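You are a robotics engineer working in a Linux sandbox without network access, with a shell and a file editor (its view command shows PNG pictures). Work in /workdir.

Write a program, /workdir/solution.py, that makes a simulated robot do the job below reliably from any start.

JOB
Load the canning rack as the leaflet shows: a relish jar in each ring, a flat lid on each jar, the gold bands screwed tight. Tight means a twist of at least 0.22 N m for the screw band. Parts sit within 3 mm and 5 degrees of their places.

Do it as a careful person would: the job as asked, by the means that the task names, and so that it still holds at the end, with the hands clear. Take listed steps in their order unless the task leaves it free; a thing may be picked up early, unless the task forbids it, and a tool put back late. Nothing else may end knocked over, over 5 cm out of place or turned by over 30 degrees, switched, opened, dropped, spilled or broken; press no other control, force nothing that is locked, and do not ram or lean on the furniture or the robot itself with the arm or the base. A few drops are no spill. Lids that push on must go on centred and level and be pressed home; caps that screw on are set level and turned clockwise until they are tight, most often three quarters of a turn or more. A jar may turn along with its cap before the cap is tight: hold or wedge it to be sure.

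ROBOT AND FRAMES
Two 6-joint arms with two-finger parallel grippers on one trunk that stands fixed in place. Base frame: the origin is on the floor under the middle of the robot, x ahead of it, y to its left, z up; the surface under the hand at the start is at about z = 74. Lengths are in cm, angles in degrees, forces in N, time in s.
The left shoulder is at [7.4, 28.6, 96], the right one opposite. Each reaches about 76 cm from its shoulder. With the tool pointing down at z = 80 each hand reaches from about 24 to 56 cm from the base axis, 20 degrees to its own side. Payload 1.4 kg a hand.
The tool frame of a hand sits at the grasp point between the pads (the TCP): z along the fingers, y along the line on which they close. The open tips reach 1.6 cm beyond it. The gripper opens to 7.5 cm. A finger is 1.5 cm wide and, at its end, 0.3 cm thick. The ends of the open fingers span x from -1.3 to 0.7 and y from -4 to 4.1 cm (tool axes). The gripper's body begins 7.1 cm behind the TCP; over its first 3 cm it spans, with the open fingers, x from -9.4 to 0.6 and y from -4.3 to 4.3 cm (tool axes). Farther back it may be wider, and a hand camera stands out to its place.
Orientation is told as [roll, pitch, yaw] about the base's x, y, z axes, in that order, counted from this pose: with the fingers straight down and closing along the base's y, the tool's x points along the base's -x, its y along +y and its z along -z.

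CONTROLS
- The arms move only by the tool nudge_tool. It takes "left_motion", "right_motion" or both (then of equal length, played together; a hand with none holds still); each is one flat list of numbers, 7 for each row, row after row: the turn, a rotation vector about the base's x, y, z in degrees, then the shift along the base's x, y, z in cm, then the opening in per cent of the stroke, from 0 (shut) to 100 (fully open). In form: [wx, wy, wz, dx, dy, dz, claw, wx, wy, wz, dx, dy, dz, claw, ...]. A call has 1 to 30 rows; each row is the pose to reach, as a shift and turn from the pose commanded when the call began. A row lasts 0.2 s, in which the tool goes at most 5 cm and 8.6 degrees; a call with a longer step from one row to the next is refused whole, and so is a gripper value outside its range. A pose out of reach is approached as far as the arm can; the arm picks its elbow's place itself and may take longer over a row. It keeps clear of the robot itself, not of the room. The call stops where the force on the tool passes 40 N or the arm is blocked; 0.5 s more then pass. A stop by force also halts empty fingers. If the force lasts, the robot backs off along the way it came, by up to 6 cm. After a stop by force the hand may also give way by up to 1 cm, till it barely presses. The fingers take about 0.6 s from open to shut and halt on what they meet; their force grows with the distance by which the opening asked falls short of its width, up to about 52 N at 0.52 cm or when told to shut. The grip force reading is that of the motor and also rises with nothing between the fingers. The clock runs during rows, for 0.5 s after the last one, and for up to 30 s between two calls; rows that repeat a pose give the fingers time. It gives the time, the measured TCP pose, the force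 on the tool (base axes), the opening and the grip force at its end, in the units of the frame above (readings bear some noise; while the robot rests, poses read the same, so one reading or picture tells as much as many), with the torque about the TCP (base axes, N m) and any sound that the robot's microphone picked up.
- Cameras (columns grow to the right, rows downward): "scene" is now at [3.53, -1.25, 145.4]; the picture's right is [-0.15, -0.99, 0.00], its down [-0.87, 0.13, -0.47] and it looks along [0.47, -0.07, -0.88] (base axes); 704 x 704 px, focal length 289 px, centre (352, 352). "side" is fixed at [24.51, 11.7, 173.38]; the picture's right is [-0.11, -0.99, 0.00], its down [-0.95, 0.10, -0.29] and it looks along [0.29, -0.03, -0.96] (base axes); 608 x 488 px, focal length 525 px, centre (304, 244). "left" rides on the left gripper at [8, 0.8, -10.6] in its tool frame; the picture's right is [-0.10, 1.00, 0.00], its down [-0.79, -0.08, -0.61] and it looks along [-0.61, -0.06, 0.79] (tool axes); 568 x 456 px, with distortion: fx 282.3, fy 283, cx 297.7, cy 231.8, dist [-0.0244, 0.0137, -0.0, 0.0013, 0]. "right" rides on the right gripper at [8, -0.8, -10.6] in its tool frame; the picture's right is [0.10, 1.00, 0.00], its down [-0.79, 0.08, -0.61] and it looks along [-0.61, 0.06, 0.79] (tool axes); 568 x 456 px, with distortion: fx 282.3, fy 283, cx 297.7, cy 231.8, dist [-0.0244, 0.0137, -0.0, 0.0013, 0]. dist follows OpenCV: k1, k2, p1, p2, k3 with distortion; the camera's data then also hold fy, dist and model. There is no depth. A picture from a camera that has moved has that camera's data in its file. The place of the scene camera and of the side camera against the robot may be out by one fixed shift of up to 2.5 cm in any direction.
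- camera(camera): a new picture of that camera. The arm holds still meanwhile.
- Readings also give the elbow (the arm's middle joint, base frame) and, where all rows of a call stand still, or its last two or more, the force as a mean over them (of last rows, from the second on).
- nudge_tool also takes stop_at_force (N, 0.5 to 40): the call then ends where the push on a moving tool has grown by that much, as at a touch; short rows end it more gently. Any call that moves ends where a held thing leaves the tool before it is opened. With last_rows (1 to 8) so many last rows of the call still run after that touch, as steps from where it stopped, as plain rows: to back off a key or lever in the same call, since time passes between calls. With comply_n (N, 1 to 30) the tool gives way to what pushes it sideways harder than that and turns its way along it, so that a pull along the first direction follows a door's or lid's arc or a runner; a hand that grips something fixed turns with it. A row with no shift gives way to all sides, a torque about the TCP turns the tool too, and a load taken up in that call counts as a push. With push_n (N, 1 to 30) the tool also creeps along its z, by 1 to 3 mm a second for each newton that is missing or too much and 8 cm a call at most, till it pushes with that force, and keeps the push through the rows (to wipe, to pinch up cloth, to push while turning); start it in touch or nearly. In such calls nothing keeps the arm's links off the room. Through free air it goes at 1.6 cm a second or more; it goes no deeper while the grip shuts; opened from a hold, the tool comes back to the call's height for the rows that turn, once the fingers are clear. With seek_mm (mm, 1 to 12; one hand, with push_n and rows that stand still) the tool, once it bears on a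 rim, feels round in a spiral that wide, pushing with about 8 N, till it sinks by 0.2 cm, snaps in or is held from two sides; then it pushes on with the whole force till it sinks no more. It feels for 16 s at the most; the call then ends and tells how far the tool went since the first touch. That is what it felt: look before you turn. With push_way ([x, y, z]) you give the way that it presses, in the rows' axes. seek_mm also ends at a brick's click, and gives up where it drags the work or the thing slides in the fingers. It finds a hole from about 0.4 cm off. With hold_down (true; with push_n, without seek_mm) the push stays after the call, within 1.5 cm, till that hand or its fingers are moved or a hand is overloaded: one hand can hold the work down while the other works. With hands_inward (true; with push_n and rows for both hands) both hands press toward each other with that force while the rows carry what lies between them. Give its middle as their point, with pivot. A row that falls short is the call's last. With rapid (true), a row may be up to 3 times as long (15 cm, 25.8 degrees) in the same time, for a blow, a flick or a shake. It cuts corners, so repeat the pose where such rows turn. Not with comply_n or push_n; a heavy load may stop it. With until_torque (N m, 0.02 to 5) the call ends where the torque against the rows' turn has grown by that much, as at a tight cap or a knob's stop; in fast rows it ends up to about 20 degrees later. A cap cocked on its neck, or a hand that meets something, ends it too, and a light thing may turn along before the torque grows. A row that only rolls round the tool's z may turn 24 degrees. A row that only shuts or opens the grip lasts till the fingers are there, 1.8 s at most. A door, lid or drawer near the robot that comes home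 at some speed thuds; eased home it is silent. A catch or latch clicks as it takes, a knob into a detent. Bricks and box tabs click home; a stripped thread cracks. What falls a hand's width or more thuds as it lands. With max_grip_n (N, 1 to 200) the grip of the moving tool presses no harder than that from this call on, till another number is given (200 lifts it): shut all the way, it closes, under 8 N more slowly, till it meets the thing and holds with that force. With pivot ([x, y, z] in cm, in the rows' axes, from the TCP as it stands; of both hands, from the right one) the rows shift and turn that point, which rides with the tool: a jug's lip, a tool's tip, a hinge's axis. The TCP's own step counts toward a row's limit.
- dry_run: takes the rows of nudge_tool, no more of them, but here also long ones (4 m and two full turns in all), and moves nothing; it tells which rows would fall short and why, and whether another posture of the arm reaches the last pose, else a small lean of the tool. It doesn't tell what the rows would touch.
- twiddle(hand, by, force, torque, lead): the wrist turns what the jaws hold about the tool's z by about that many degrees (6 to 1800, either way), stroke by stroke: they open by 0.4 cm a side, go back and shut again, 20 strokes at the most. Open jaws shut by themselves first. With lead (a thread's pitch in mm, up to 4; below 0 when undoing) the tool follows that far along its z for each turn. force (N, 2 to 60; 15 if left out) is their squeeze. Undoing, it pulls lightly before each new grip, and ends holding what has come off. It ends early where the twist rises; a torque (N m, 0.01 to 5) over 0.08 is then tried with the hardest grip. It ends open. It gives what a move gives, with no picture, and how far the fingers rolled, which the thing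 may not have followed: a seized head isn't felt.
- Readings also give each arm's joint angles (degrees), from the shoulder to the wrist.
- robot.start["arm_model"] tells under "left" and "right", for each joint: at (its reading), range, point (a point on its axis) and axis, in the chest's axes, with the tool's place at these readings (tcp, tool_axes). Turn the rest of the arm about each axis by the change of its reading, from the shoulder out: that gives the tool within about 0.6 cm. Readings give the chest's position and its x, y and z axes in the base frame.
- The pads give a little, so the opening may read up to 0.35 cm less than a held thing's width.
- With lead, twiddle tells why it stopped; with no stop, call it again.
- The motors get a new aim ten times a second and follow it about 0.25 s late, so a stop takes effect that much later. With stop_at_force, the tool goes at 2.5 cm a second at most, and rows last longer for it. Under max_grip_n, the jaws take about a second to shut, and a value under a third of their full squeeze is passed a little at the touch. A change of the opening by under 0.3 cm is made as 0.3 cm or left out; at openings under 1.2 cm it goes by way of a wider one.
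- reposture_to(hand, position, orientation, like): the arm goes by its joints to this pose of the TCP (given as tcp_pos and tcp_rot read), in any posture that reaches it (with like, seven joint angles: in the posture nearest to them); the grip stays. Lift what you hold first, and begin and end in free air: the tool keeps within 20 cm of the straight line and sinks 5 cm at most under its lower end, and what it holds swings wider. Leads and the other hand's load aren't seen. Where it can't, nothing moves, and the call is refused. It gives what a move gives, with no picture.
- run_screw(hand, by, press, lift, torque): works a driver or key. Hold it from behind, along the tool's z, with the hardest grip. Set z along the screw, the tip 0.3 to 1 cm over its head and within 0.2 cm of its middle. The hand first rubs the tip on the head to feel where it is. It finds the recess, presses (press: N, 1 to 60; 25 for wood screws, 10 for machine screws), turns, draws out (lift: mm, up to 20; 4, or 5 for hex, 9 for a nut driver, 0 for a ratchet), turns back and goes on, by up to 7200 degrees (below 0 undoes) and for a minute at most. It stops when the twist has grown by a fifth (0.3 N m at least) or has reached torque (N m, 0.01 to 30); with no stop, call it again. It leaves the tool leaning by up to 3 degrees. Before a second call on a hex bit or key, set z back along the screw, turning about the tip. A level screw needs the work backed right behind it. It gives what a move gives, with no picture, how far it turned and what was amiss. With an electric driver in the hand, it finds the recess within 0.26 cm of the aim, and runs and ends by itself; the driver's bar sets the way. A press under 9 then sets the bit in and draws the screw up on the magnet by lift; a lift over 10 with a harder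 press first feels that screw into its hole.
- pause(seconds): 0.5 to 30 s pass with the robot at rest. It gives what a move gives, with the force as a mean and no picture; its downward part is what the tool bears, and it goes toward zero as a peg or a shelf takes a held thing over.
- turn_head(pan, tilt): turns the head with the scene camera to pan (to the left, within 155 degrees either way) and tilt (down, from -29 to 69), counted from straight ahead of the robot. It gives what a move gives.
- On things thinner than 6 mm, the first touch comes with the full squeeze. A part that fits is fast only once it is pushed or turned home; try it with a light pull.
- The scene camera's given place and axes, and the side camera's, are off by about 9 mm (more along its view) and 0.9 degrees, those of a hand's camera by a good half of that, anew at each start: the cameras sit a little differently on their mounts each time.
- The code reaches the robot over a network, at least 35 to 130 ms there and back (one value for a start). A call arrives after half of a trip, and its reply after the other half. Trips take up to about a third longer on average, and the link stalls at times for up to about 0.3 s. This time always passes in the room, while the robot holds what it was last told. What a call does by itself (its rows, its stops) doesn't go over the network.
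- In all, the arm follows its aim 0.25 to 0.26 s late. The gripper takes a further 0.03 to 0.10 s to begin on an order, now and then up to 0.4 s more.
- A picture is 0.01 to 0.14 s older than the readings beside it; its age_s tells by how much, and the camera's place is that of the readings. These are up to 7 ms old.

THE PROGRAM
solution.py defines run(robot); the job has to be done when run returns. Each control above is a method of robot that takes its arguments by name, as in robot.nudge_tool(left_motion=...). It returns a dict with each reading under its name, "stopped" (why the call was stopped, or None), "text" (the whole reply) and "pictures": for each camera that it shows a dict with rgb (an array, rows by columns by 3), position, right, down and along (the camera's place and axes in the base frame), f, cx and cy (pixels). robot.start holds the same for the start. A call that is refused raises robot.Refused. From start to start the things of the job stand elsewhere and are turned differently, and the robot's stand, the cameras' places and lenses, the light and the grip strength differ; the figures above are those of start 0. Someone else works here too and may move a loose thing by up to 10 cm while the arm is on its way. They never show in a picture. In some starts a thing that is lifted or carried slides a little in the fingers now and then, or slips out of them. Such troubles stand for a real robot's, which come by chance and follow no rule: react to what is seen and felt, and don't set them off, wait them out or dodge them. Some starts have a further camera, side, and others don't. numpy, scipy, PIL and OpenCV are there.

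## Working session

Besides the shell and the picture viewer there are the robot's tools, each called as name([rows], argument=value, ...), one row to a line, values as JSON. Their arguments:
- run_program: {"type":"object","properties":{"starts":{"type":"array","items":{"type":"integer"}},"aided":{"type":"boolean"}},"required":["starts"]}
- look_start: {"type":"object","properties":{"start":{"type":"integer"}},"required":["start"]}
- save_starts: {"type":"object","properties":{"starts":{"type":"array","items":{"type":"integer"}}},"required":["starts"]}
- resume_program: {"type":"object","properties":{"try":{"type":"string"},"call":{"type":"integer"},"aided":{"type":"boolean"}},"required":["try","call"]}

Start 0 reads:
time_s: 0.0
left_tcp_pos: [26.72, 5.68, 95.79]
left_tcp_rot: [0.4, 0.0, -0.2]
left_wrist_force: [0.2, 0.2, 0.1]
left_moment: [0.0, 0.04, 0.02]
left_grip_width: 7.51
left_grasp_force: 0.0
left_joint angles: [44.2, 17.4, 0.0, 89.4, 73.4, 90.3, 44.0]
left_elbow: [13.1, 23.11, 121.2]
right_tcp_pos: [32.07, -22.96, 99.67]
right_tcp_rot: [0.3, -0.1, 0.0]
right_wrist_force: [0.1, -0.4, -1.0]
right_moment: [0.02, 0.03, 0.01]
right_grip_width: 7.51
right_grasp_force: 0.1
right_joint angles: [12.9, 8.8, 0.0, 91.3, 79.7, 89.7, 12.9]
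right_elbow: [11.9, -28.7, 122.11]
chest position: [0.01, -0.01, 95.99]
chest axes: [[1.0, -0.0002, 0.0], [0.0002, 1.0, 0.0], [0.0, 0.0, 1.0]]
head pan, tilt: [-8.7, 61.9]
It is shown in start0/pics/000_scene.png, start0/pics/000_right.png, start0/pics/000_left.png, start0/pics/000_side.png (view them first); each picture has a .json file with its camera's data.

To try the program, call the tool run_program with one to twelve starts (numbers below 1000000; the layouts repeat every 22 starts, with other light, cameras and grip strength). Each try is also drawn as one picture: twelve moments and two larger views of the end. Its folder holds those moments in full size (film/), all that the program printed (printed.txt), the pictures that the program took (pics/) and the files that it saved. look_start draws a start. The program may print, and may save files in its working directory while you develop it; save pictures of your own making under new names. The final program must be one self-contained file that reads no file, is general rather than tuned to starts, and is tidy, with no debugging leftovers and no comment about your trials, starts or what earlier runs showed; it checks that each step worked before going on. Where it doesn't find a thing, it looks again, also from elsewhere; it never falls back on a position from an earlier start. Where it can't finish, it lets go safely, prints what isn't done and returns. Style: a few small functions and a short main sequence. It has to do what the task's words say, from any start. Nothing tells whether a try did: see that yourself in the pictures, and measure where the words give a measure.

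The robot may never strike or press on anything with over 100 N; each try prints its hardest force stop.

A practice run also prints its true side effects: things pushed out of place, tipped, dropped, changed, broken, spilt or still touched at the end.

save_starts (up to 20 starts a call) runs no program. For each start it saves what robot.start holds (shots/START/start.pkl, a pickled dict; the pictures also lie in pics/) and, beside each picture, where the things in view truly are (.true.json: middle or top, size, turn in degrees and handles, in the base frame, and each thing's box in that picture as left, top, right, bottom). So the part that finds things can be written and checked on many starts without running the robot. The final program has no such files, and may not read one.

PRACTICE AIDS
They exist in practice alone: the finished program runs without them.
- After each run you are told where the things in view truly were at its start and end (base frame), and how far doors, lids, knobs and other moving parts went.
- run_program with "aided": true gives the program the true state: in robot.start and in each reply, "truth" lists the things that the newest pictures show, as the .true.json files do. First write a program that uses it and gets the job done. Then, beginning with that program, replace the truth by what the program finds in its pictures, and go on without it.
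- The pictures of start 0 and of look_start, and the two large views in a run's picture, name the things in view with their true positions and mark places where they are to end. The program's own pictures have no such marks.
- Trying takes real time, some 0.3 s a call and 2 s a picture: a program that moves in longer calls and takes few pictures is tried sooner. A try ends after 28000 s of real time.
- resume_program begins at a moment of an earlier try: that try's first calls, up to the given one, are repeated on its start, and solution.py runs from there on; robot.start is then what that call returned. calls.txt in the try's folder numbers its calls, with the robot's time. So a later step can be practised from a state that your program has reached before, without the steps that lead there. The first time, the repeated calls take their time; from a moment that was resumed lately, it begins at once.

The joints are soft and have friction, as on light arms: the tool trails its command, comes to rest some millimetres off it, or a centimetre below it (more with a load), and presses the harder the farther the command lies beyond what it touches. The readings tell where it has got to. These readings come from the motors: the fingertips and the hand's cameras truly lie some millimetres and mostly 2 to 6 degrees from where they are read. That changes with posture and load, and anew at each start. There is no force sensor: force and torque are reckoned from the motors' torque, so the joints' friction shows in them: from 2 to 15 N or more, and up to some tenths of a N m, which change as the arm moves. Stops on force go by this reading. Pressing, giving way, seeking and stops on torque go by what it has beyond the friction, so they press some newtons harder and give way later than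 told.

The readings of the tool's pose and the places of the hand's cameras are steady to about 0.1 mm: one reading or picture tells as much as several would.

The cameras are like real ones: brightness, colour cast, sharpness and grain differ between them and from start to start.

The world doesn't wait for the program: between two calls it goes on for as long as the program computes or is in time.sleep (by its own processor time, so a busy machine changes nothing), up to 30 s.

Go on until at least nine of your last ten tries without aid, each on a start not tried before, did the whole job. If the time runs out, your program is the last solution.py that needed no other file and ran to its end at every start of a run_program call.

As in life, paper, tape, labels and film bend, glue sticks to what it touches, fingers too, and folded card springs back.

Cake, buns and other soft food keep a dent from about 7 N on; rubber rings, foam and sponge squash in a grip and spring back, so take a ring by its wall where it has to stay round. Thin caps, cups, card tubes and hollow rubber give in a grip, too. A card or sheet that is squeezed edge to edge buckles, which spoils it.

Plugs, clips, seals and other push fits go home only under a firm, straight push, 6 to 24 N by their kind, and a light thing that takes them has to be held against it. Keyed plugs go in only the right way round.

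```bash
cd /workdir; ls -laR . | head -50; cat start0/pics/*.json; nproc; free -g; python3 -c "import cv2, scipy, numpy, sys; print(cv2.__version__, scipy.__version__, numpy.__version__, sys.version)"
```

```text
.:
total 16
drwxr-xr-x  4 agent agent 4096 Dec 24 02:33 .
drwxr-xr-x 22 root  root  4096 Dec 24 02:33 ..
drwxr-xr-x  2 agent agent 4096 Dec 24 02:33 pics
drwxr-xr-x  3 agent agent 4096 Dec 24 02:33 start0

./pics:
total 8
drwxr-xr-x 2 agent agent 4096 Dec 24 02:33 .
drwxr-xr-x 4 agent agent 4096 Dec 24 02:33 ..

./start0:
total 12
drwxr-xr-x 3 agent agent 4096 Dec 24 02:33 .
drwxr-xr-x 4 agent agent 4096 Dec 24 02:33 ..
drwxr-xr-x 2 agent agent 4096 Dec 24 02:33 pics

./start0/pics:
total 1788
drwxr-xr-x 2 agent agent   4096 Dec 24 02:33 .
drwxr-xr-x 3 agent agent   4096 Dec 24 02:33 ..
-rw-r--r-- 1 agent agent    269 Jan  1  1970 000_left.json
-rw-r--r-- 1 agent agent 348127 Jan  1  1970 000_left.png
-rw-r--r-- 1 agent agent    273 Jan  1  1970 000_right.json
-rw-r--r-- 1 agent agent 374542 Jan  1  1970 000_right.png
-rw-r--r-- 1 agent agent    194 Jan  1  1970 000_scene.json
-rw-r--r-- 1 agent agent 633003 Jan  1  1970 000_scene.png
-rw-r--r-- 1 agent agent    195 Jan  1  1970 000_side.json
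-rw-r--r-- 1 agent agent 443908 Jan  1  1970 000_side.png
{"position": [18.85, 6.4, 106.47], "right": [0.101, 0.9949, 0.0067], "down": [0.7867, -0.0841, 0.6115], "along": [0.609, -0.0564, -0.7912], "f": 282.3, "cx": 297.7, "cy": 231.8, "fy": 283.0, "dist": [-0.0244, 0.0137, -0.0, 0.0013, 0], "model": "radial", "age_s": 0.041}{"position": [24.02, -23.73, 110.29], "right": [-0.0975, 0.9952, 0.0056], "down": [0.7857, 0.0735, 0.6142], "along": [0.6109, 0.0642, -0.7891], "f": 282.3, "cx": 297.7, "cy": 231.8, "fy": 283.0, "dist": [-0.0244, 0.0137, -0.0, 0.0013, 0], "model": "radial", "age_s": 0.039}{"position": [3.53, -1.25, 145.4], "right": [-0.1522, -0.9884, 0.0], "down": [-0.8722, 0.1343, -0.4704], "along": [0.465, -0.0716, -0.8824], "f": 289.4, "cx": 352.0, "cy": 352.0, "age_s": 0.028}{"position": [24.51, 11.7, 173.38], "right": [-0.1067, -0.9943, 0.0], "down": [-0.9501, 0.1019, -0.2949], "along": [0.2932, -0.0315, -0.9555], "f": 525.0, "cx": 304.0, "cy": 244.0, "age_s": 0.09}2
               total        used        free      shared  buff/cache   available
Mem:               3           0           3           0           0           3
Swap:              0           0           0
4.12.0 1.16.1 2.3.5 3.13.15 (main, Aug  5 2026, 12:25:43) [GCC 15.3.0]
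```

View /workdir/start0/pics/000_scene.png

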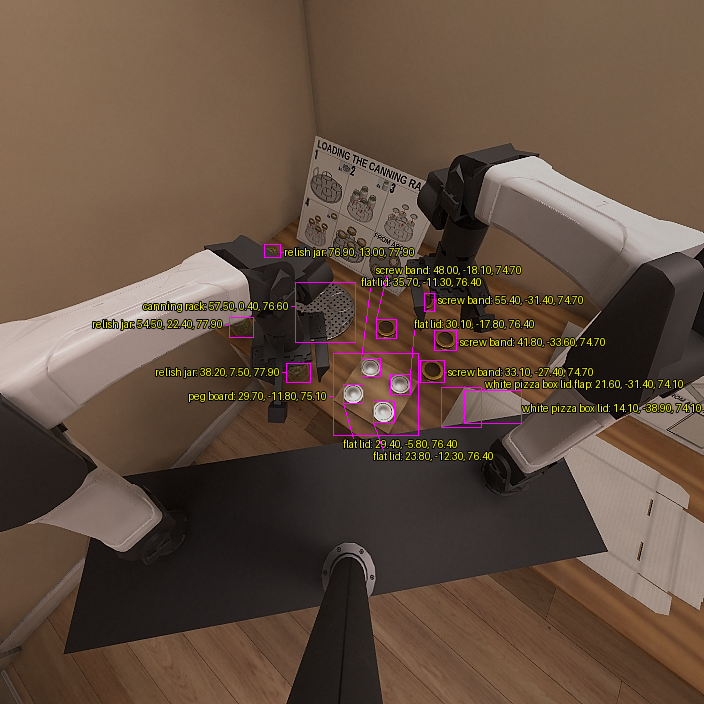

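View /workdir/start0/pics/000_right.png

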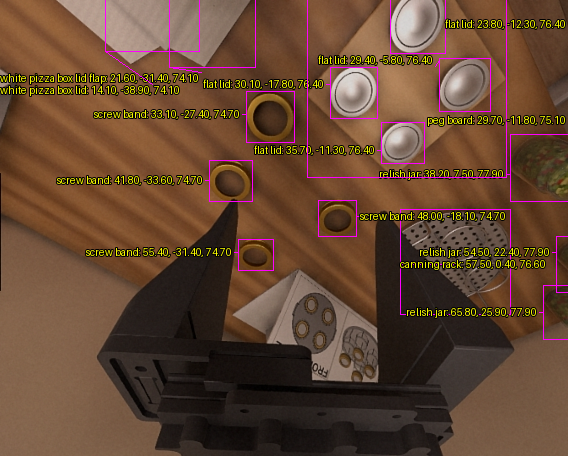

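View /workdir/start0/pics/000_left.png

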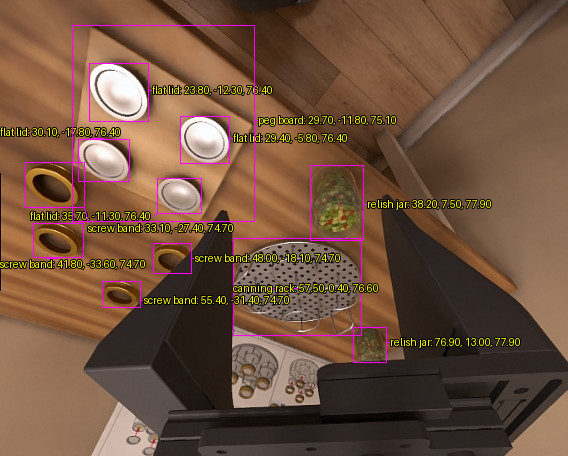

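View /workdir/start0/pics/000_side.png

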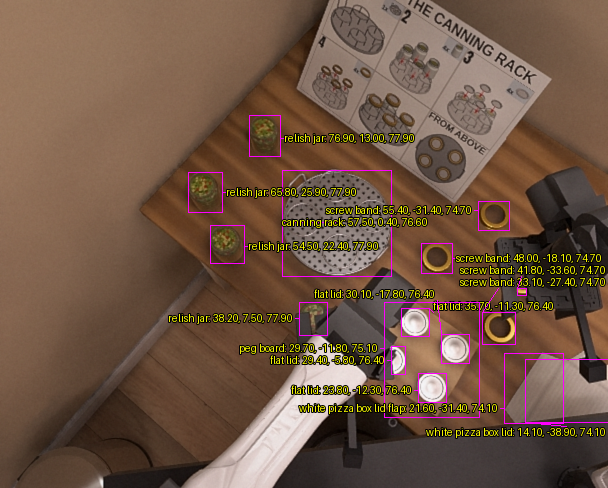

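save_starts(starts=[0,1,2,3,4,5,6,7,8,9,10,11,12,13,14,15,16,17,18,19])

```text
shots/0: start.pkl, pics/000_scene.true.json, pics/000_right.true.json, pics/000_left.true.json, pics/000_side.true.json
shots/1: start.pkl, pics/000_scene.true.json, pics/000_right.true.json, pics/000_left.true.json, pics/000_side.true.json
shots/2: start.pkl, pics/000_scene.true.json, pics/000_right.true.json, pics/000_left.true.json, pics/000_side.true.json
shots/3: start.pkl, pics/000_scene.true.json, pics/000_right.true.json, pics/000_left.true.json, pics/000_side.true.json
shots/4: start.pkl, pics/000_scene.true.json, pics/000_right.true.json, pics/000_left.true.json, pics/000_side.true.json
shots/5: start.pkl, pics/000_scene.true.json, pics/000_right.true.json, pics/000_left.true.json, pics/000_side.true.json
shots/6: start.pkl, pics/000_scene.true.json, pics/000_right.true.json, pics/000_left.true.json, pics/000_side.true.json
shots/7: start.pkl, pics/000_scene.true.json, pics/000_right.true.json, pics/000_left.true.json, pics/000_side.true.json
shots/8: start.pkl, pics/000_scene.true.json, pics/000_right.true.json, pics/000_left.true.json, pics/000_side.true.json
shots/9: start.pkl, pics/000_scene.true.json, pics/000_right.true.json, pics/000_left.true.json, pics/000_side.true.json
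shots/10: start.pkl, pics/000_scene.true.json, pics/000_right.true.json, pics/000_left.true.json, pics/000_side.true.json
shots/11: start.pkl, pics/000_scene.true.json, pics/000_right.true.json, pics/000_left.true.json, pics/000_side.true.json
shots/12: start.pkl, pics/000_scene.true.json, pics/000_right.true.json, pics/000_left.true.json, pics/000_side.true.json
shots/13: start.pkl, pics/000_scene.true.json, pics/000_right.true.json, pics/000_left.true.json, pics/000_side.true.json
shots/14: start.pkl, pics/000_scene.true.json, pics/000_right.true.json, pics/000_left.true.json, pics/000_side.true.json
shots/15: start.pkl, pics/000_scene.true.json, pics/000_right.true.json, pics/000_left.true.json, pics/000_side.true.json
shots/16: start.pkl, pics/000_scene.true.json, pics/000_right.true.json, pics/000_left.true.json, pics/000_side.true.json
shots/17: start.pkl, pics/000_scene.true.json, pics/000_right.true.json, pics/000_left.true.json, pics/000_side.true.json
shots/18: start.pkl, pics/000_scene.true.json, pics/000_right.true.json, pics/000_left.true.json, pics/000_side.true.json
shots/19: start.pkl, pics/000_scene.true.json, pics/000_right.true.json, pics/000_left.true.json, pics/000_side.true.json
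```

```bash
cd /workdir; ls -R shots/0; cat shots/0/pics/000_side.true.json; echo; python3 -c "
import pickle
s=pickle.load(open('shots/0/start.pkl','rb'))
for k,v in s.items():
    if k=='pictures':
        for c,p in v.items():
            print(c,{a:(b if a!='rgb' else b.shape) for a,b in p.items()})
    else: print(k,repr(v))
"
```

```text
shots/0:
pics
start.pkl

shots/0/pics:
000_left.json
000_left.png
000_left.true.json
000_right.json
000_right.png
000_right.true.json
000_scene.json
000_scene.png
000_scene.true.json
000_side.json
000_side.png
000_side.true.json
{"time_s": 0.0, "things": [{"name": "canning rack", "centre": [57.5, 0.4, 76.6], "size": [23.0, 21.9, 5.3], "yaw": -138.0, "tilt": 0, "foot_top_z": [74.0, 79.3], "box": [282, 170, 391, 276]}, {"name": "relish jar", "centre": [54.5, 22.4, 77.9], "size": [5.9, 5.9, 7.8], "yaw": 130.0, "tilt": 0, "foot_top_z": [74.0, 81.8], "box": [210, 225, 244, 263]}, {"name": "flat lid", "centre": [29.4, -5.8, 76.4], "size": [5.1, 5.1, 0.3], "yaw": -131.0, "tilt": 0, "foot_top_z": [76.2, 76.5], "box": [391, 346, 405, 374]}, {"name": "relish jar", "centre": [65.8, 25.9, 77.9], "size": [5.9, 5.9, 7.8], "yaw": 83.0, "tilt": 0, "foot_top_z": [74.0, 81.8], "box": [188, 172, 222, 212]}, {"name": "flat lid", "centre": [23.8, -12.3, 76.4], "size": [5.1, 5.1, 0.3], "yaw": -131.0, "tilt": 0, "foot_top_z": [76.2, 76.5], "box": [418, 373, 446, 402]}, {"name": "relish jar", "centre": [38.2, 7.5, 77.9], "size": [5.9, 5.9, 7.8], "yaw": -98.0, "tilt": 0, "foot_top_z": [74.0, 81.8], "box": [299, 302, 327, 335]}, {"name": "flat lid", "centre": [35.7, -11.3, 76.4], "size": [5.1, 5.1, 0.3], "yaw": -131.0, "tilt": 0, "foot_top_z": [76.2, 76.5], "box": [401, 308, 429, 336]}, {"name": "relish jar", "centre": [76.9, 13.0, 77.9], "size": [5.9, 5.9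, 7.8], "yaw": -154.0, "tilt": 0, "foot_top_z": [74.0, 81.8], "box": [249, 115, 280, 156]}, {"name": "flat lid", "centre": [30.1, -17.8, 76.4], "size": [5.1, 5.1, 0.3], "yaw": -131.0, "tilt": 0, "foot_top_z": [76.2, 76.5], "box": [441, 334, 469, 363]}, {"name": "screw band", "centre": [48.0, -18.1, 74.7], "size": [5.8, 5.8, 1.4], "yaw": 134.0, "tilt": 0, "foot_top_z": [74.0, 75.4], "box": [421, 243, 452, 273]}, {"name": "screw band", "centre": [33.1, -27.4, 74.7], "size": [5.8, 5.8, 1.4], "yaw": -138.0, "tilt": 0, "foot_top_z": [74.0, 75.4], "box": [482, 312, 515, 344]}, {"name": "screw band", "centre": [55.4, -31.4, 74.7], "size": [5.8, 5.8, 1.4], "yaw": -160.0, "tilt": 0, "foot_top_z": [74.0, 75.4], "box": [478, 201, 509, 230]}, {"name": "screw band", "centre": [41.8, -33.6, 74.7], "size": [5.8, 5.8, 1.4], "yaw": 142.0, "tilt": 0, "foot_top_z": [74.0, 75.4], "box": [517, 288, 526, 295]}, {"name": "peg board", "centre": [29.7, -11.8, 75.1], "size": [16.0, 16.0, 2.2], "yaw": -131.0, "tilt": 0, "foot_top_z": [74.0, 76.2], "box": [384, 302, 479, 417]}, {"name": "white pizza box lid flap", "centre": [21.6, -31.4, 74.1], "handles": [[22.5, -30.6, 74.1]], "moves": "turns", "axis": [0.71, -0.71, 0.0], "pivot": [20.2, -32.8, 74.1], "now": 0.0, "shut_open": [90.0, 0.0], "box": [504, 353, 563, 423]}, {"name": "white pizza box lid", "centre": [14.1, -38.9, 74.1], "moves": "turns", "axis": [0.71, -0.71, 0.0], "pivot": [8.0, -45.1, 74.1], "now": 0.0, "shut_open": [90.0, 0.0], "box": [525, 359, 608, 422]}]}
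stopped None
text 'time_s: 0.0\nleft_tcp_pos: [26.72, 5.68, 95.79]\nleft_tcp_rot: [0.4, 0.0, -0.2]\nleft_wrist_force: [0.2, 0.2, 0.1]\nleft_moment: [0.0, 0.04, 0.02]\nleft_grip_width: 7.51\nleft_grasp_force: 0.0\nleft_joint angles: [44.2, 17.4, 0.0, 89.4, 73.4, 90.3, 44.0]\nleft_elbow: [13.1, 23.11, 121.2]\nright_tcp_pos: [32.07, -22.96, 99.67]\nright_tcp_rot: [0.3, -0.1, 0.0]\nright_wrist_force: [0.1, -0.4, -1.0]\nright_moment: [0.02, 0.03, 0.01]\nright_grip_width: 7.51\nright_grasp_force: 0.1\nright_joint angles: [12.9, 8.8, 0.0, 91.3, 79.7, 89.7, 12.9]\nright_elbow: [11.9, -28.7, 122.11]\nchest position: [0.01, -0.01, 95.99]\nchest axes: [[1.0, -0.0002, 0.0], [0.0002, 1.0, 0.0], [0.0, 0.0, 1.0]]\nhead pan, tilt: [-8.7, 61.9]'
time_s 0.0
left_tcp_pos [26.72, 5.68, 95.79]
left_tcp_rot [0.4, 0.0, -0.2]
left_wrist_force [0.2, 0.2, 0.1]
left_moment [0.0, 0.04, 0.02]
left_grip_width 7.51
left_grasp_force 0.0
left_joint angles [44.2, 17.4, 0.0, 89.4, 73.4, 90.3, 44.0]
left_elbow [13.1, 23.11, 121.2]
right_tcp_pos [32.07, -22.96, 99.67]
right_tcp_rot [0.3, -0.1, 0.0]
right_wrist_force [0.1, -0.4, -1.0]
right_moment [0.02, 0.03, 0.01]
right_grip_width 7.51
right_grasp_force 0.1
right_joint angles [12.9, 8.8, 0.0, 91.3, 79.7, 89.7, 12.9]
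right_elbow [11.9, -28.7, 122.11]
chest position [0.01, -0.01, 95.99]
chest axes [[1.0, -0.0002, 0.0], [0.0002, 1.0, 0.0], [0.0, 0.0, 1.0]]
head pan, tilt [-8.7, 61.9]
scene {'position': array([  3.53,  -1.25, 145.4 ]), 'right': array([-0.1522, -0.9884,  0.    ]), 'down': array([-0.8722,  0.1343, -0.4704]), 'along': array([ 0.465 , -0.0716, -0.8824]), 'f': 289.4, 'cx': 352.0, 'cy': 352.0, 'age_s': 0.028, 'rgb': (704, 704, 3)}
right {'position': array([ 24.02, -23.73, 110.29]), 'right': array([-0.0975,  0.9952,  0.0056]), 'down': array([0.7857, 0.0735, 0.6142]), 'along': array([ 0.6109,  0.0642, -0.7891]), 'f': 282.3, 'cx': 297.7, 'cy': 231.8, 'fy': 283.0, 'dist': array([-0.0244,  0.0137, -0.    ,  0.0013,  0.    ]), 'model': 'radial', 'age_s': 0.039, 'rgb': (456, 568, 3)}
left {'position': array([ 18.85,   6.4 , 106.47]), 'right': array([0.101 , 0.9949, 0.0067]), 'down': array([ 0.7867, -0.0841,  0.6115]), 'along': array([ 0.609 , -0.0564, -0.7912]), 'f': 282.3, 'cx': 297.7, 'cy': 231.8, 'fy': 283.0, 'dist': array([-0.0244,  0.0137, -0.    ,  0.0013,  0.    ]), 'model': 'radial', 'age_s': 0.041, 'rgb': (456, 568, 3)}
side {'position': array([ 24.51,  11.7 , 173.38]), 'right': array([-0.1067, -0.9943,  0.    ]), 'down': array([-0.9501,  0.1019, -0.2949]), 'along': array([ 0.2932, -0.0315, -0.9555]), 'f': 525.0, 'cx': 304.0, 'cy': 244.0, 'age_s': 0.09, 'rgb': (488, 608, 3)}
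arm_model {'left': {'at': [44.21, 17.41, 0.0, 89.44, 73.41, 90.27, 44.02], 'range': [[-148.0, 173.0], [-88.0, 118.0], [0.0, 0.0], [2.0, 175.0], [-88.0, 88.0], [2.0, 178.0], [-118.0, 118.0]], 'point': [[6.0, 30.0, -4.09], [7.43, 28.6, 0.0], [7.43, 28.6, 0.0], [13.09, 23.09, 25.19], [31.15, 5.53, 23.83], [33.96, 2.8, 16.41], [31.12, 5.58, 12.9]], 'axis': [[0.0, 0.0, -1.0], [0.6973, 0.7168, 0.0], [0.0, 0.0, 0.0], [0.6973, 0.7168, 0.0], [0.6973, 0.7168, 0.0], [0.7168, -0.6973, -0.0047], [0.0, -0.0067, 1.0]], 'slides': [False, False, False, False, False, False, False], 'tcp': [26.72, 5.68, -0.2], 'tool_axes': [[-1.0, 0.0033, 0.0], [0.0033, 1.0, 0.0067], [0.0, 0.0067, -1.0]]}, 'right': {'at': [12.88, 8.81, 0.0, 91.26, 79.73, 89.71, 12.87], 'range': [[-148.0, 173.0], [-88.0, 118.0], [0.0, 0.0], [2.0, 175.0], [-88.0, 88.0], [2.0, 178.0], [-118.0, 118.0]], 'point': [[6.0, -30.0, -4.09], [7.95, -29.55, 0.0], [7.95, -29.55, 0.0], [11.89, -28.65, 26.09], [36.43, -23.04, 27.71], [40.31, -22.16, 20.32], [36.46, -23.02, 16.78]], 'axis': [[0.0, 0.0, 1.0], [-0.2229, 0.9748, 0.0], [0.0, 0.0, 0.0], [-0.2229, 0.9748, 0.0], [-0.2229, 0.9748, 0.0], [-0.9748, -0.2229, -0.0035], [0.0023, 0.0057, -1.0]], 'slides': [False, False, False, False, False, False, False], 'tcp': [32.09, -22.94, 3.67], 'tool_axes': [[-1.0, -0.0001, -0.0023], [-0.0001, 1.0, 0.0057], [0.0023, 0.0057, -1.0]]}}
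```

save_starts(starts=[20,21,22,23,24,25,26,27,28,29,30,31,32,33,34,35,36,37,38,39])

```text
shots/20: start.pkl, pics/000_scene.true.json, pics/000_right.true.json, pics/000_left.true.json, pics/000_side.true.json
shots/21: start.pkl, pics/000_scene.true.json, pics/000_right.true.json, pics/000_left.true.json, pics/000_side.true.json
shots/22: start.pkl, pics/000_scene.true.json, pics/000_right.true.json, pics/000_left.true.json, pics/000_side.true.json
shots/23: start.pkl, pics/000_scene.true.json, pics/000_right.true.json, pics/000_left.true.json, pics/000_side.true.json
shots/24: start.pkl, pics/000_scene.true.json, pics/000_right.true.json, pics/000_left.true.json, pics/000_side.true.json
shots/25: start.pkl, pics/000_scene.true.json, pics/000_right.true.json, pics/000_left.true.json, pics/000_side.true.json
shots/26: start.pkl, pics/000_scene.true.json, pics/000_right.true.json, pics/000_left.true.json, pics/000_side.true.json
shots/27: start.pkl, pics/000_scene.true.json, pics/000_right.true.json, pics/000_left.true.json, pics/000_side.true.json
shots/28: start.pkl, pics/000_scene.true.json, pics/000_right.true.json, pics/000_left.true.json, pics/000_side.true.json
shots/29: start.pkl, pics/000_scene.true.json, pics/000_right.true.json, pics/000_left.true.json, pics/000_side.true.json
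shots/30: start.pkl, pics/000_scene.true.json, pics/000_right.true.json, pics/000_left.true.json, pics/000_side.true.json
shots/31: start.pkl, pics/000_scene.true.json, pics/000_right.true.json, pics/000_left.true.json, pics/000_side.true.json
shots/32: start.pkl, pics/000_scene.true.json, pics/000_right.true.json, pics/000_left.true.json, pics/000_side.true.json
shots/33: start.pkl, pics/000_scene.true.json, pics/000_right.true.json, pics/000_left.true.json, pics/000_side.true.json
shots/34: start.pkl, pics/000_scene.true.json, pics/000_right.true.json, pics/000_left.true.json, pics/000_side.true.json
shots/35: start.pkl, pics/000_scene.true.json, pics/000_right.true.json, pics/000_left.true.json, pics/000_side.true.json
shots/36: start.pkl, pics/000_scene.true.json, pics/000_right.true.json, pics/000_left.true.json, pics/000_side.true.json
shots/37: start.pkl, pics/000_scene.true.json, pics/000_right.true.json, pics/000_left.true.json, pics/000_side.true.json
shots/38: start.pkl, pics/000_scene.true.json, pics/000_right.true.json, pics/000_left.true.json, pics/000_side.true.json
shots/39: start.pkl, pics/000_scene.true.json, pics/000_right.true.json, pics/000_left.true.json, pics/000_side.true.json
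```

```bash
cd /workdir; mkdir -p dev view; cat > dev/lay.py <<'E'
import pickle, json, glob, numpy as np
def truth(s):
    T=[]
    for f in glob.glob(f'/workdir/shots/{s}/pics/*.true.json'):
        for t in json.load(open(f))['things']:
            if not any(u['name']==t['name'] and np.allclose(u['centre'],t['centre'],atol=.3) for u in T): T.append(t)
    return T
if __name__=='__main__':
  for s in range(24):
    st=pickle.load(open(f'/workdir/shots/{s}/start.pkl','rb'))
    T=truth(s)
    print('==',s,list(st['pictures']),st['left_tcp_pos'],st['right_tcp_pos'],st['head pan, tilt'], st['pictures']['scene']['position'])
    for n in sorted(set(t['name'] for t in T)):
        L=[t for t in T if t['name']==n]
        print('  ',n,L[0].get('size'),[t['centre'] for t in L],L[0].get('yaw'))
E
python3 dev/lay.py
```

```text
== 0 ['scene', 'right', 'left', 'side'] [26.72, 5.68, 95.79] [32.07, -22.96, 99.67] [-8.7, 61.9] [  3.53  -1.25 145.4 ]
   canning rack [23.0, 21.9, 5.3] [[57.5, 0.4, 76.6]] -138.0
   flat lid [5.1, 5.1, 0.3] [[29.4, -5.8, 76.4], [23.8, -12.3, 76.4], [35.7, -11.3, 76.4], [30.1, -17.8, 76.4]] -131.0
   peg board [16.0, 16.0, 2.2] [[29.7, -11.8, 75.1]] -131.0
   relish jar [5.9, 5.9, 7.8] [[54.5, 22.4, 77.9], [65.8, 25.9, 77.9], [38.2, 7.5, 77.9], [76.9, 13.0, 77.9]] 130.0
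   screw band [5.8, 5.8, 1.4] [[48.0, -18.1, 74.7], [33.1, -27.4, 74.7], [55.4, -31.4, 74.7], [41.8, -33.6, 74.7]] 134.0
   white pizza box lid None [[14.1, -38.9, 74.1]] None
   white pizza box lid flap None [[21.6, -31.4, 74.1]] None
== 1 ['scene', 'right', 'left', 'side'] [29.2, 16.2, 100.52] [32.2, -9.04, 95.83] [13.2, 62.4] [  3.33   1.85 145.34]
   canning rack [23.0, 21.9, 5.3] [[39.0, 12.0, 76.6]] -88.0
   flat lid [5.1, 5.1, 0.3] [[25.9, -9.6, 76.4], [24.3, -18.1, 76.4], [34.1, -11.1, 76.4], [32.5, -19.6, 76.4]] -101.0
   peg board [16.0, 16.0, 2.2] [[29.2, -14.6, 75.1]] -101.0
   relish jar [5.9, 5.9, 7.8] [[42.5, 43.0, 77.9], [54.9, 44.2, 77.9], [32.6, 30.0, 77.9], [53.8, 31.5, 77.9]] 112.0
   screw band [5.8, 5.8, 1.4] [[43.0, -9.0, 74.7], [46.6, -17.3, 74.7], [54.9, -6.8, 74.7], [63.6, -14.1, 74.7]] -90.0
   white pizza box left lid wing None [[27.4, -42.2, 74.1]] None
   white pizza box lid flap None [[37.5, -31.9, 74.1]] None
== 2 ['scene', 'right', 'left', 'side'] [30.97, 12.21, 95.9] [36.57, -21.22, 95.85] [5.7, 60.9] [  3.75   0.84 145.54]
   canning rack [23.0, 21.9, 5.3] [[48.6, 2.9, 76.6]] -89.0
   flat lid [5.1, 5.1, 0.3] [[29.7, -14.9, 76.4], [29.3, -23.5, 76.4], [38.1, -15.4, 76.4], [37.7, -23.9, 76.4]] -93.0
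   peg board [16.0, 16.0, 2.2] [[33.7, -19.4, 75.1]] -93.0
   relish jar [5.9, 5.9, 7.8] [[29.3, 2.9, 77.9], [43.6, 22.4, 77.9], [45.0, 36.5, 77.9], [55.1, 20.5, 77.9]] -147.0
   screw band [5.8, 5.8, 1.4] [[48.0, -14.0, 74.7], [63.1, -30.2, 74.7], [59.0, -17.6, 74.7], [48.1, -23.6, 74.7]] -90.0
   white pizza box left lid wing None [[32.4, -47.2, 74.1]] None
   white pizza box lid flap None [[42.5, -36.9, 74.1]] None
== 3 ['scene', 'right', 'left', 'side'] [33.51, 39.62, 95.69] [27.12, 3.23, 95.83] [37.0, 60.2] [  2.2    5.12 145.65]
   canning rack [23.0, 21.9, 5.3] [[32.4, 41.0, 76.6]] -90.0
   flat lid [5.1, 5.1, 0.3] [[19.7, 22.0, 76.4], [19.4, 13.4, 76.4], [28.1, 21.7, 76.4], [27.8, 13.1, 76.4]] -92.0
   peg board [16.0, 16.0, 2.2] [[23.7, 17.5, 75.1]] -92.0
   relish jar [5.9, 5.9, 7.8] [[29.4, 59.5, 77.9], [50.5, 56.9, 77.9], [21.5, 41.7, 77.8], [53.1, 70.2, 77.9]] 49.0
   screw band [5.8, 5.8, 1.4] [[38.6, 21.1, 74.7], [39.1, 10.4, 74.7], [49.8, 36.0, 74.7], [49.5, 8.1, 74.7]] 173.0
   white pizza box left lid wing None [[22.4, -12.2, 74.1]] None
   white pizza box lid flap None [[32.5, -1.9, 74.1]] None
== 4 ['scene', 'right', 'left', 'side'] [30.4, 14.04, 95.75] [25.91, -8.11, 100.66] [12.4, 62.5] [  3.34   1.75 145.33]
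   canning leaflet [42.0, 19.3, 26.5] [[72.0, 10.2, 87.3]] -92.0
   canning rack [23.0, 21.9, 5.3] [[37.7, 10.4, 76.6]] -90.0
   flat lid [5.1, 5.1, 0.3] [[22.9, -9.5, 76.4], [22.9, -18.1, 76.4], [31.3, -9.5, 76.4], [31.3, -18.1, 76.4]] -90.0
   peg board [16.0, 16.0, 2.2] [[27.1, -13.8, 75.1]] -90.0
   relish jar [5.9, 5.9, 7.8] [[32.1, 40.4, 77.9], [35.7, 31.1, 77.9], [50.3, 32.8, 77.9], [56.2, 19.6, 77.9]] -46.0
   screw band [5.8, 5.8, 1.4] [[41.8, -7.7, 74.7], [55.2, 3.5, 74.7], [52.4, -6.4, 74.7], [65.8, -22.9, 74.7]] -89.0
   white pizza box lid flap None [[37.5, -31.9, 74.1]] None
== 5 ['scene', 'right', 'left', 'side'] [27.31, 2.38, 95.84] [30.76, -24.7, 99.38] [-16.7, 61.2] [  3.39  -2.39 145.5 ]
   canning rack [23.0, 21.9, 5.3] [[55.1, -1.9, 76.6]] -142.0
   flat lid [5.1, 5.1, 0.3] [[26.8, -7.0, 76.4], [20.5, -12.9, 76.4], [32.5, -13.2, 76.4], [26.2, -19.0, 76.4]] -137.0
   peg board [16.0, 16.0, 2.2] [[26.5, -13.0, 75.1]] -137.0
   relish jar [5.9, 5.9, 7.8] [[44.0, 12.4, 77.9], [66.1, 16.7, 77.9], [67.7, 29.3, 77.9], [76.0, 12.0, 77.9]] -40.0
   screw band [5.8, 5.8, 1.4] [[38.5, -42.3, 74.7], [34.3, 2.9, 74.7], [59.1, -36.2, 74.7], [47.9, -25.3, 74.7]] 130.0
   white pizza box lid None [[14.1, -38.9, 74.1]] None
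   white pizza box lid flap None [[21.6, -31.4, 74.1]] None
== 6 ['scene', 'right', 'left', 'side'] [30.31, 38.62, 95.81] [31.17, -32.67, 95.86] [-7.1, 58.3] [  4.18  -1.09 145.94]
   canning rack [23.0, 21.9, 5.3] [[47.6, -1.7, 76.6]] -121.0
   flat lid [5.1, 5.1, 0.3] [[24.7, -10.3, 76.4], [18.5, -16.2, 76.4], [30.5, -16.4, 76.4], [24.2, -22.3, 76.4]] -137.0
   peg board [16.0, 16.0, 2.2] [[24.5, -16.3, 75.1]] -137.0
   relish jar [5.9, 5.9, 7.8] [[60.5, 25.1, 77.9], [69.2, -7.7, 77.9], [61.2, 13.2, 77.9], [75.1, 9.0, 77.9]] -138.0
   screw band [5.8, 5.8, 1.4] [[42.7, -25.7, 74.7], [28.2, -31.2, 74.7], [61.3, -15.7, 74.7], [43.4, -45.6, 74.7]] -125.0
   white pizza box lid flap None [[18.1, -35.0, 74.1]] None
   white pizza box right lid wing None [[17.9, -49.4, 74.1]] None
== 7 ['scene', 'right', 'left', 'side'] [25.63, 29.76, 102.69] [27.19, 1.35, 95.74] [30.3, 60.8] [  2.66   4.24 145.56]
   canning rack [23.0, 21.9, 5.3] [[38.5, 35.0, 76.6]] -90.0
   flat lid [5.1, 5.1, 0.3] [[25.0, 16.4, 76.4], [23.9, 7.9, 76.4], [33.4, 15.3, 76.4], [32.2, 6.7, 76.4]] -98.0
   peg board [16.0, 16.0, 2.2] [[28.6, 11.6, 75.1]] -98.0
   relish jar [5.9, 5.9, 7.8] [[29.0, 68.9, 77.9], [50.0, 54.5, 77.9], [47.7, 66.3, 77.9], [22.0, 44.0, 77.9]] 149.0
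   screw band [5.8, 5.8, 1.4] [[54.7, 32.9, 74.7], [45.1, 2.1, 74.7], [58.9, 1.8, 74.7], [43.2, 12.9, 74.7]] 20.0
   white pizza box left lid wing None [[27.4, -17.2, 74.1]] None
   white pizza box lid flap None [[37.5, -6.9, 74.1]] None
== 8 ['scene', 'right', 'left', 'side'] [31.49, 11.49, 98.57] [28.96, -16.67, 98.66] [-5.2, 62.3] [  3.53  -0.74 145.35]
   canning rack [23.0, 21.9, 5.3] [[50.1, 5.1, 76.6]] -136.0
   flat lid [5.1, 5.1, 0.3] [[26.8, 0.4, 76.4], [21.4, -6.2, 76.4], [33.3, -4.9, 76.4], [27.9, -11.6, 76.4]] -129.0
   peg board [16.0, 16.0, 2.2] [[27.3, -5.6, 75.1]] -129.0
   relish jar [5.9, 5.9, 7.8] [[54.7, 26.6, 77.9], [40.7, 18.5, 77.9], [65.4, 21.8, 77.9], [76.1, 24.9, 77.9]] -68.0
   screw band [5.8, 5.8, 1.4] [[38.4, -22.8, 74.7], [59.3, -9.5, 74.7], [34.1, -34.0, 74.7], [46.7, -16.2, 74.7]] -48.0
   white pizza box lid None [[14.1, -31.9, 74.1]] None
   white pizza box lid flap None [[21.6, -24.4, 74.1]] None
== 9 ['scene', 'right', 'left', 'side'] [31.2, 11.74, 95.8] [31.25, -11.92, 95.83] [8.0, 59.7] [  3.92   1.2  145.73]
   canning rack [23.0, 21.9, 5.3] [[43.0, 3.7, 76.6]] -87.0
   flat lid [5.1, 5.1, 0.3] [[31.1, -15.6, 76.4], [29.9, -24.1, 76.4], [39.4, -16.8, 76.4], [38.2, -25.4, 76.4]] -98.0
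   peg board [16.0, 16.0, 2.2] [[34.6, -20.5, 75.1]] -98.0
   relish jar [5.9, 5.9, 7.8] [[31.5, 33.2, 77.9], [42.3, 37.7, 77.9], [57.2, 25.8, 77.9], [53.1, 36.0, 77.9]] -153.0
   screw band [5.8, 5.8, 1.4] [[59.7, 8.6, 74.7], [54.9, -18.5, 74.7], [63.7, -19.5, 74.7], [66.6, -30.7, 74.7]] 84.0
   white pizza box left lid wing None [[32.4, -47.2, 74.1]] None
   white pizza box lid flap None [[42.5, -36.9, 74.1]] None
== 10 ['scene', 'right', 'left', 'side'] [30.68, 12.88, 95.78] [26.48, -6.57, 98.73] [-0.2, 62.2] [ 3.5800e+00 -2.0000e-02  1.4537e+02]
   canning rack [23.0, 21.9, 5.3] [[54.2, 3.5, 76.6]] -144.0
   flat lid [5.1, 5.1, 0.3] [[29.1, 0.0, 76.4], [22.3, -5.2, 76.4], [34.2, -6.7, 76.4], [27.4, -11.9, 76.4]] -143.0
   peg board [16.0, 16.0, 2.2] [[28.3, -5.9, 75.1]] -143.0
   relish jar [5.9, 5.9, 7.8] [[59.6, 31.1, 77.9], [69.1, 26.8, 77.9], [75.6, 14.1, 77.9], [79.6, 23.7, 77.9]] 160.0
   screw band [5.8, 5.8, 1.4] [[37.3, 14.6, 74.7], [40.4, -15.0, 74.7], [49.8, -19.6, 74.7], [33.2, -20.9, 74.7]] -32.0
   white pizza box lid None [[14.1, -31.8, 74.1]] None
   white pizza box lid flap None [[21.6, -24.4, 74.1]] None
== 11 ['scene', 'right', 'left', 'side'] [28.84, 42.56, 95.69] [31.31, -23.94, 95.76] [-9.6, 64.9] [  2.99  -1.27 145.  ]
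   canning rack [23.0, 21.9, 5.3] [[50.5, -0.2, 76.6]] -129.0
   flat lid [5.1, 5.1, 0.3] [[25.3, -9.7, 76.4], [19.8, -16.3, 76.4], [31.8, -15.1, 76.4], [26.3, -21.7, 76.4]] -130.0
   peg board [16.0, 16.0, 2.2] [[25.8, -15.7, 75.1]] -130.0
   relish jar [5.9, 5.9, 7.8] [[58.3, 22.0, 77.9], [66.5, 30.1, 77.9], [73.5, 4.1, 77.9], [69.0, 17.7, 77.9]] -29.0
   screw band [5.8, 5.8, 1.4] [[47.3, -25.9, 74.7], [40.4, -20.7, 74.7], [52.0, -40.6, 74.7], [36.0, -38.7, 74.7]] -48.0
   white pizza box lid None [[14.1, -38.9, 74.1]] None
   white pizza box lid flap None [[21.6, -31.4, 74.1]] None
== 12 ['scene', 'right', 'left', 'side'] [31.24, 11.7, 100.07] [33.7, -20.39, 95.86] [-0.6, 62.8] [ 3.4700e+00 -8.0000e-02  1.4527e+02]
   canning rack [23.0, 21.9, 5.3] [[44.3, 4.9, 76.6]] 58.0
   flat lid [5.1, 5.1, 0.3] [[25.9, -3.5, 76.4], [19.8, -9.6, 76.4], [31.8, -9.5, 76.4], [25.7, -15.6, 76.4]] -135.0
   peg board [16.0, 16.0, 2.2] [[25.8, -9.6, 75.1]] -135.0
   relish jar [5.9, 5.9, 7.8] [[61.5, 34.8, 77.9], [53.8, 30.8, 77.9], [58.9, 21.1, 77.9], [80.3, 13.3, 77.9]] 116.0
   screw band [5.8, 5.8, 1.4] [[39.4, -16.6, 74.7], [30.6, -27.5, 74.7], [52.2, -21.6, 74.7], [56.3, -32.7, 74.7]] -137.0
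   white pizza box lid flap None [[18.1, -27.9, 74.1]] None
   white pizza box right lid wing None [[17.9, -42.3, 74.1]] None
== 13 ['scene', 'right', 'left', 'side'] [30.39, 13.13, 96.09] [34.92, -18.4, 95.86] [15.9, 63.3] [  3.07   2.18 145.2 ]
   canning rack [23.0, 21.9, 5.3] [[37.3, 7.5, 76.6]] -3.0
   flat lid [5.1, 5.1, 0.3] [[25.0, -11.2, 76.4], [23.9, -19.7, 76.4], [33.3, -12.2, 76.4], [32.2, -20.7, 76.4]] -97.0
   peg board [16.0, 16.0, 2.2] [[28.6, -16.0, 75.1]] -97.0
   relish jar [5.9, 5.9, 7.8] [[33.6, 42.1, 77.9], [35.4, 26.9, 77.9], [44.4, 25.9, 77.9], [53.5, 30.3, 77.9]] -47.0
   screw band [5.8, 5.8, 1.4] [[46.7, -10.7, 74.7], [56.9, -3.9, 74.7], [62.7, -19.0, 74.7], [48.9, -21.2, 74.7]] -89.0
   white pizza box lid None [[37.5, -42.5, 74.1]] None
   white pizza box lid flap None [[37.5, -31.9, 74.1]] None
== 14 ['scene', 'right', 'left', 'side'] [25.39, 9.5, 101.01] [26.06, -46.75, 95.88] [9.2, 52.4] [  5.06   1.57 146.9 ]
   canning rack [23.0, 21.9, 5.3] [[53.3, 5.5, 76.6]] -90.0
   flat lid [5.1, 5.1, 0.3] [[28.7, -17.4, 76.4], [30.2, -25.8, 76.4], [37.0, -15.9, 76.4], [38.5, -24.4, 76.4]] -80.0
   relish jar [5.9, 5.9, 7.8] [[32.0, 10.2, 77.9], [36.6, 34.3, 77.9], [50.9, 35.7, 77.9], [54.3, 23.6, 77.9]] 21.0
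   screw band [5.8, 5.8, 1.4] [[47.8, -11.3, 74.7], [34.9, -4.5, 74.7], [59.4, -30.3, 74.7], [49.3, -23.3, 74.7]] -97.0
   white pizza box left back ear None [[31.5, -58.6, 74.1]] None
   white pizza box left lid wing None [[32.4, -47.2, 74.1]] None
   white pizza box lid None [[42.5, -47.5, 74.1]] None
== 15 ['scene', 'right', 'left', 'side'] [27.31, -0.37, 95.96] [33.51, -28.91, 95.86] [-14.4, 60.1] [  3.67  -2.12 145.66]
   canning rack [23.0, 21.9, 5.3] [[44.5, -5.8, 76.6]] 135.0
   flat lid [5.1, 5.1, 0.3] [[28.5, -15.7, 76.4], [22.1, -21.4, 76.4], [34.1, -22.0, 76.4], [27.6, -27.7, 76.4]] -139.0
   peg board [16.0, 16.0, 2.2] [[28.1, -21.7, 75.1]] -139.0
   relish jar [5.9, 5.9, 7.8] [[48.8, 15.0, 77.9], [63.0, 9.3, 77.9], [71.3, -5.4, 77.9], [73.5, 15.6, 77.9]] -169.0
   screw band [5.8, 5.8, 1.4] [[40.3, -29.7, 74.7], [35.3, -37.5, 74.7], [50.9, -26.8, 74.7], [46.8, -38.9, 74.7]] 32.0
   white pizza box lid flap None [[18.1, -35.0, 74.1]] None
   white pizza box right lid wing None [[17.9, -49.4, 74.1]] None
== 16 ['scene', 'right', 'left', 'side'] [26.72, 5.42, 95.89] [31.37, -23.87, 102.83] [-6.9, 59.6] [  3.95  -1.04 145.74]
   canning rack [23.0, 21.9, 5.3] [[55.6, -2.4, 76.6]] -59.0
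   flat lid [5.1, 5.1, 0.3] [[29.8, -4.5, 76.4], [23.4, -10.2, 76.4], [35.4, -10.7, 76.4], [29.0, -16.5, 76.4]] -138.0
   peg board [16.0, 16.0, 2.2] [[29.4, -10.5, 75.1]] -138.0
   relish jar [5.9, 5.9, 7.8] [[64.5, 19.5, 77.9], [76.6, 7.7, 77.9], [78.7, 18.8, 77.9], [57.4, 28.0, 77.9]] 166.0
   screw band [5.8, 5.8, 1.4] [[38.3, -39.3, 74.7], [36.5, -26.3, 74.7], [50.7, -26.5, 74.7], [43.8, -19.4, 74.7]] -28.0
   white pizza box lid None [[14.1, -38.9, 74.1]] None
   white pizza box lid flap None [[21.6, -31.4, 74.1]] None
== 17 ['scene', 'right', 'left', 'side'] [26.07, 7.51, 98.14] [29.38, -15.72, 102.6] [-4.5, 62.6] [  3.47  -0.64 145.3 ]
   canning rack [23.0, 21.9, 5.3] [[48.4, 1.1, 76.6]] -135.0
   flat lid [5.1, 5.1, 0.3] [[25.0, -4.1, 76.4], [18.9, -10.2, 76.4], [30.9, -10.1, 76.4], [24.8, -16.2, 76.4]] -135.0
   peg board [16.0, 16.0, 2.2] [[24.9, -10.2, 75.1]] -135.0
   relish jar [5.9, 5.9, 7.8] [[50.0, 24.1, 77.9], [60.5, 27.9, 77.9], [72.1, 3.7, 77.9], [61.8, 14.7, 77.9]] 87.0
   screw band [5.8, 5.8, 1.4] [[34.6, -21.0, 74.7], [50.7, -20.3, 74.7], [44.0, -27.5, 74.7], [33.5, -32.3, 74.7]] -145.0
   white pizza box lid None [[10.6, -35.4, 74.1]] None
   white pizza box lid flap None [[18.1, -27.9, 74.1]] None
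== 18 ['scene', 'right', 'left', 'side'] [35.26, 17.65, 95.89] [27.72, -44.64, 95.75] [3.2, 55.9] [  4.63   0.51 146.33]
   canning rack [23.0, 21.9, 5.3] [[49.6, 16.7, 76.6]] -87.0
   flat lid [5.1, 5.1, 0.3] [[32.7, -19.9, 76.4], [34.3, -28.3, 76.4], [41.0, -18.3, 76.4], [42.6, -26.7, 76.4]] -79.0
   relish jar [5.9, 5.9, 7.8] [[31.0, 26.5, 77.9], [39.4, 36.8, 77.9], [28.2, 13.7, 77.9], [62.2, 36.1, 77.9]] -123.0
   screw band [5.8, 5.8, 1.4] [[59.1, -3.7, 74.7], [29.5, 1.9, 74.7], [63.2, -22.0, 74.7], [54.5, -23.9, 74.7]] -56.0
   white pizza box left back ear None [[31.5, -58.6, 74.1]] None
   white pizza box left lid wing None [[32.4, -47.2, 74.1]] None
   white pizza box lid None [[42.5, -47.5, 74.1]] None
== 19 ['scene', 'right', 'left', 'side'] [32.12, 9.25, 95.8] [29.64, -14.91, 100.31] [-6.4, 62.5] [  3.46  -0.91 145.32]
   canning rack [23.0, 21.9, 5.3] [[48.1, -5.4, 76.6]] -136.0
   flat lid [5.1, 5.1, 0.3] [[27.8, -12.1, 76.4], [20.4, -16.6, 76.4], [32.2, -19.2, 76.4], [24.9, -23.8, 76.4]] -148.0
   peg board [16.0, 16.0, 2.2] [[26.3, -17.9, 75.1]] -148.0
   relish jar [5.9, 5.9, 7.8] [[71.5, 14.8, 77.9], [61.5, 22.4, 77.9], [63.5, 3.8, 77.9], [50.1, 15.9, 77.9]] -1.0
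   screw band [5.8, 5.8, 1.4] [[40.1, 9.8, 74.7], [48.2, -43.7, 74.7], [40.8, -25.8, 74.7], [38.8, -39.2, 74.7]] 65.0
   white pizza box lid None [[10.6, -42.5, 74.1]] None
   white pizza box lid flap None [[18.1, -35.0, 74.1]] None
== 20 ['scene', 'right', 'left', 'side'] [32.08, 53.08, 95.73] [31.48, -11.23, 95.75] [-3.5, 55.0] [  4.76  -0.58 146.46]
   canning rack [23.0, 21.9, 5.3] [[55.5, 8.1, 76.6]] -135.0
   flat lid [5.1, 5.1, 0.3] [[29.7, 2.0, 76.4], [26.3, -5.9, 76.4], [37.4, -1.3, 76.4], [34.0, -9.2, 76.4]] -113.0
   peg board [16.0, 16.0, 2.2] [[31.8, -3.6, 75.1]] -113.0
   relish jar [5.9, 5.9, 7.8] [[44.8, 19.9, 77.9], [75.2, 15.7, 77.9], [66.8, 27.6, 77.9], [53.6, 30.1, 77.9]] -127.0
   screw band [5.8, 5.8, 1.4] [[68.8, -3.4, 74.7], [44.5, -33.6, 74.7], [52.7, -15.3, 74.7], [40.5, -18.2, 74.7]] 138.0
   white pizza box lid None [[17.6, -28.3, 74.1]] None
   white pizza box lid flap None [[25.1, -20.8, 74.1]] None
== 21 ['scene', 'right', 'left', 'side'] [33.73, 36.02, 95.81] [26.96, -3.72, 95.88] [25.9, 62.6] [  2.69   3.54 145.31]
   canning rack [23.0, 21.9, 5.3] [[30.9, 18.3, 76.6]] -9.0
   flat lid [5.1, 5.1, 0.3] [[23.8, -1.1, 76.4], [24.3, -9.7, 76.4], [32.2, -0.6, 76.4], [32.7, -9.2, 76.4]] -87.0
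   peg board [16.0, 16.0, 2.2] [[28.3, -5.2, 75.1]] -87.0
   relish jar [5.9, 5.9, 7.8] [[26.6, 48.9, 77.9], [49.3, 52.7, 77.9], [50.0, 41.9, 77.9], [38.1, 53.8, 77.9]] 133.0
   screw band [5.8, 5.8, 1.4] [[50.3, 9.6, 74.7], [46.8, -2.1, 74.7], [46.0, -11.0, 74.7], [66.0, -2.7, 74.7]] -179.0
   white pizza box left lid wing None [[27.4, -32.2, 74.1]] None
   white pizza box lid flap None [[37.5, -21.9, 74.1]] None
== 22 ['scene', 'right', 'left', 'side'] [28.12, 43.96, 95.75] [28.8, -16.91, 100.01] [-10.3, 64.7] [  2.99  -1.38 145.02]
   canning rack [23.0, 21.9, 5.3] [[57.5, 0.4, 76.6]] -138.0
   flat lid [5.1, 5.1, 0.3] [[29.4, -5.8, 76.4], [23.8, -12.3, 76.4], [35.7, -11.3, 76.4], [30.1, -17.8, 76.4]] -131.0
   peg board [16.0, 16.0, 2.2] [[29.7, -11.8, 75.1]] -131.0
   relish jar [5.9, 5.9, 7.8] [[54.5, 22.4, 77.9], [65.8, 25.9, 77.9], [38.2, 7.5, 77.9], [76.9, 13.0, 77.9]] 130.0
   screw band [5.8, 5.8, 1.4] [[48.0, -18.1, 74.7], [33.1, -27.4, 74.7], [55.4, -31.4, 74.7], [41.8, -33.6, 74.7]] 134.0
   white pizza box lid None [[14.1, -38.9, 74.1]] None
   white pizza box lid flap None [[21.6, -31.4, 74.1]] None
== 23 ['scene', 'right', 'left', 'side'] [28.84, 16.83, 99.4] [32.66, -7.68, 95.75] [14.5, 62.2] [  3.31   2.04 145.36]
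   canning rack [23.0, 21.9, 5.3] [[39.0, 12.0, 76.6]] -88.0
   flat lid [5.1, 5.1, 0.3] [[25.9, -9.6, 76.4], [24.3, -18.0, 76.4], [34.1, -11.1, 76.4], [32.5, -19.6, 76.4]] -101.0
   peg board [16.0, 16.0, 2.2] [[29.2, -14.6, 75.1]] -101.0
   relish jar [5.9, 5.9, 7.8] [[42.4, 43.0, 77.9], [54.8, 44.2, 77.9], [32.6, 30.0, 77.9], [53.8, 31.5, 77.9]] 113.0
   screw band [5.8, 5.8, 1.4] [[43.0, -9.0, 74.7], [46.6, -17.2, 74.7], [54.9, -6.7, 74.7], [63.6, -14.1, 74.7]] -90.0
   white pizza box left lid wing None [[27.4, -42.2, 74.1]] None
   white pizza box lid flap None [[37.5, -31.9, 74.1]] None
```

```bash
cd /workdir; python3 -c "
import cv2,numpy as np
im=cv2.imread('shots/0/pics/000_side.png')
cv2.imwrite('view/a.png',cv2.resize(im[0:330,170:580],None,fx=3,fy=3,interpolation=cv2.INTER_CUBIC))
ims=[cv2.resize(cv2.imread(f'shots/{s}/pics/000_scene.png')[100:500,100:600],None,fx=.8,fy=.8,interpolation=cv2.INTER_AREA) for s in range(1,17)]
cv2.imwrite('view/b.png',np.vstack([np.hstack(ims[i*4:i*4+4]) for i in range(4)]))
"
```

```text
(no output)
```

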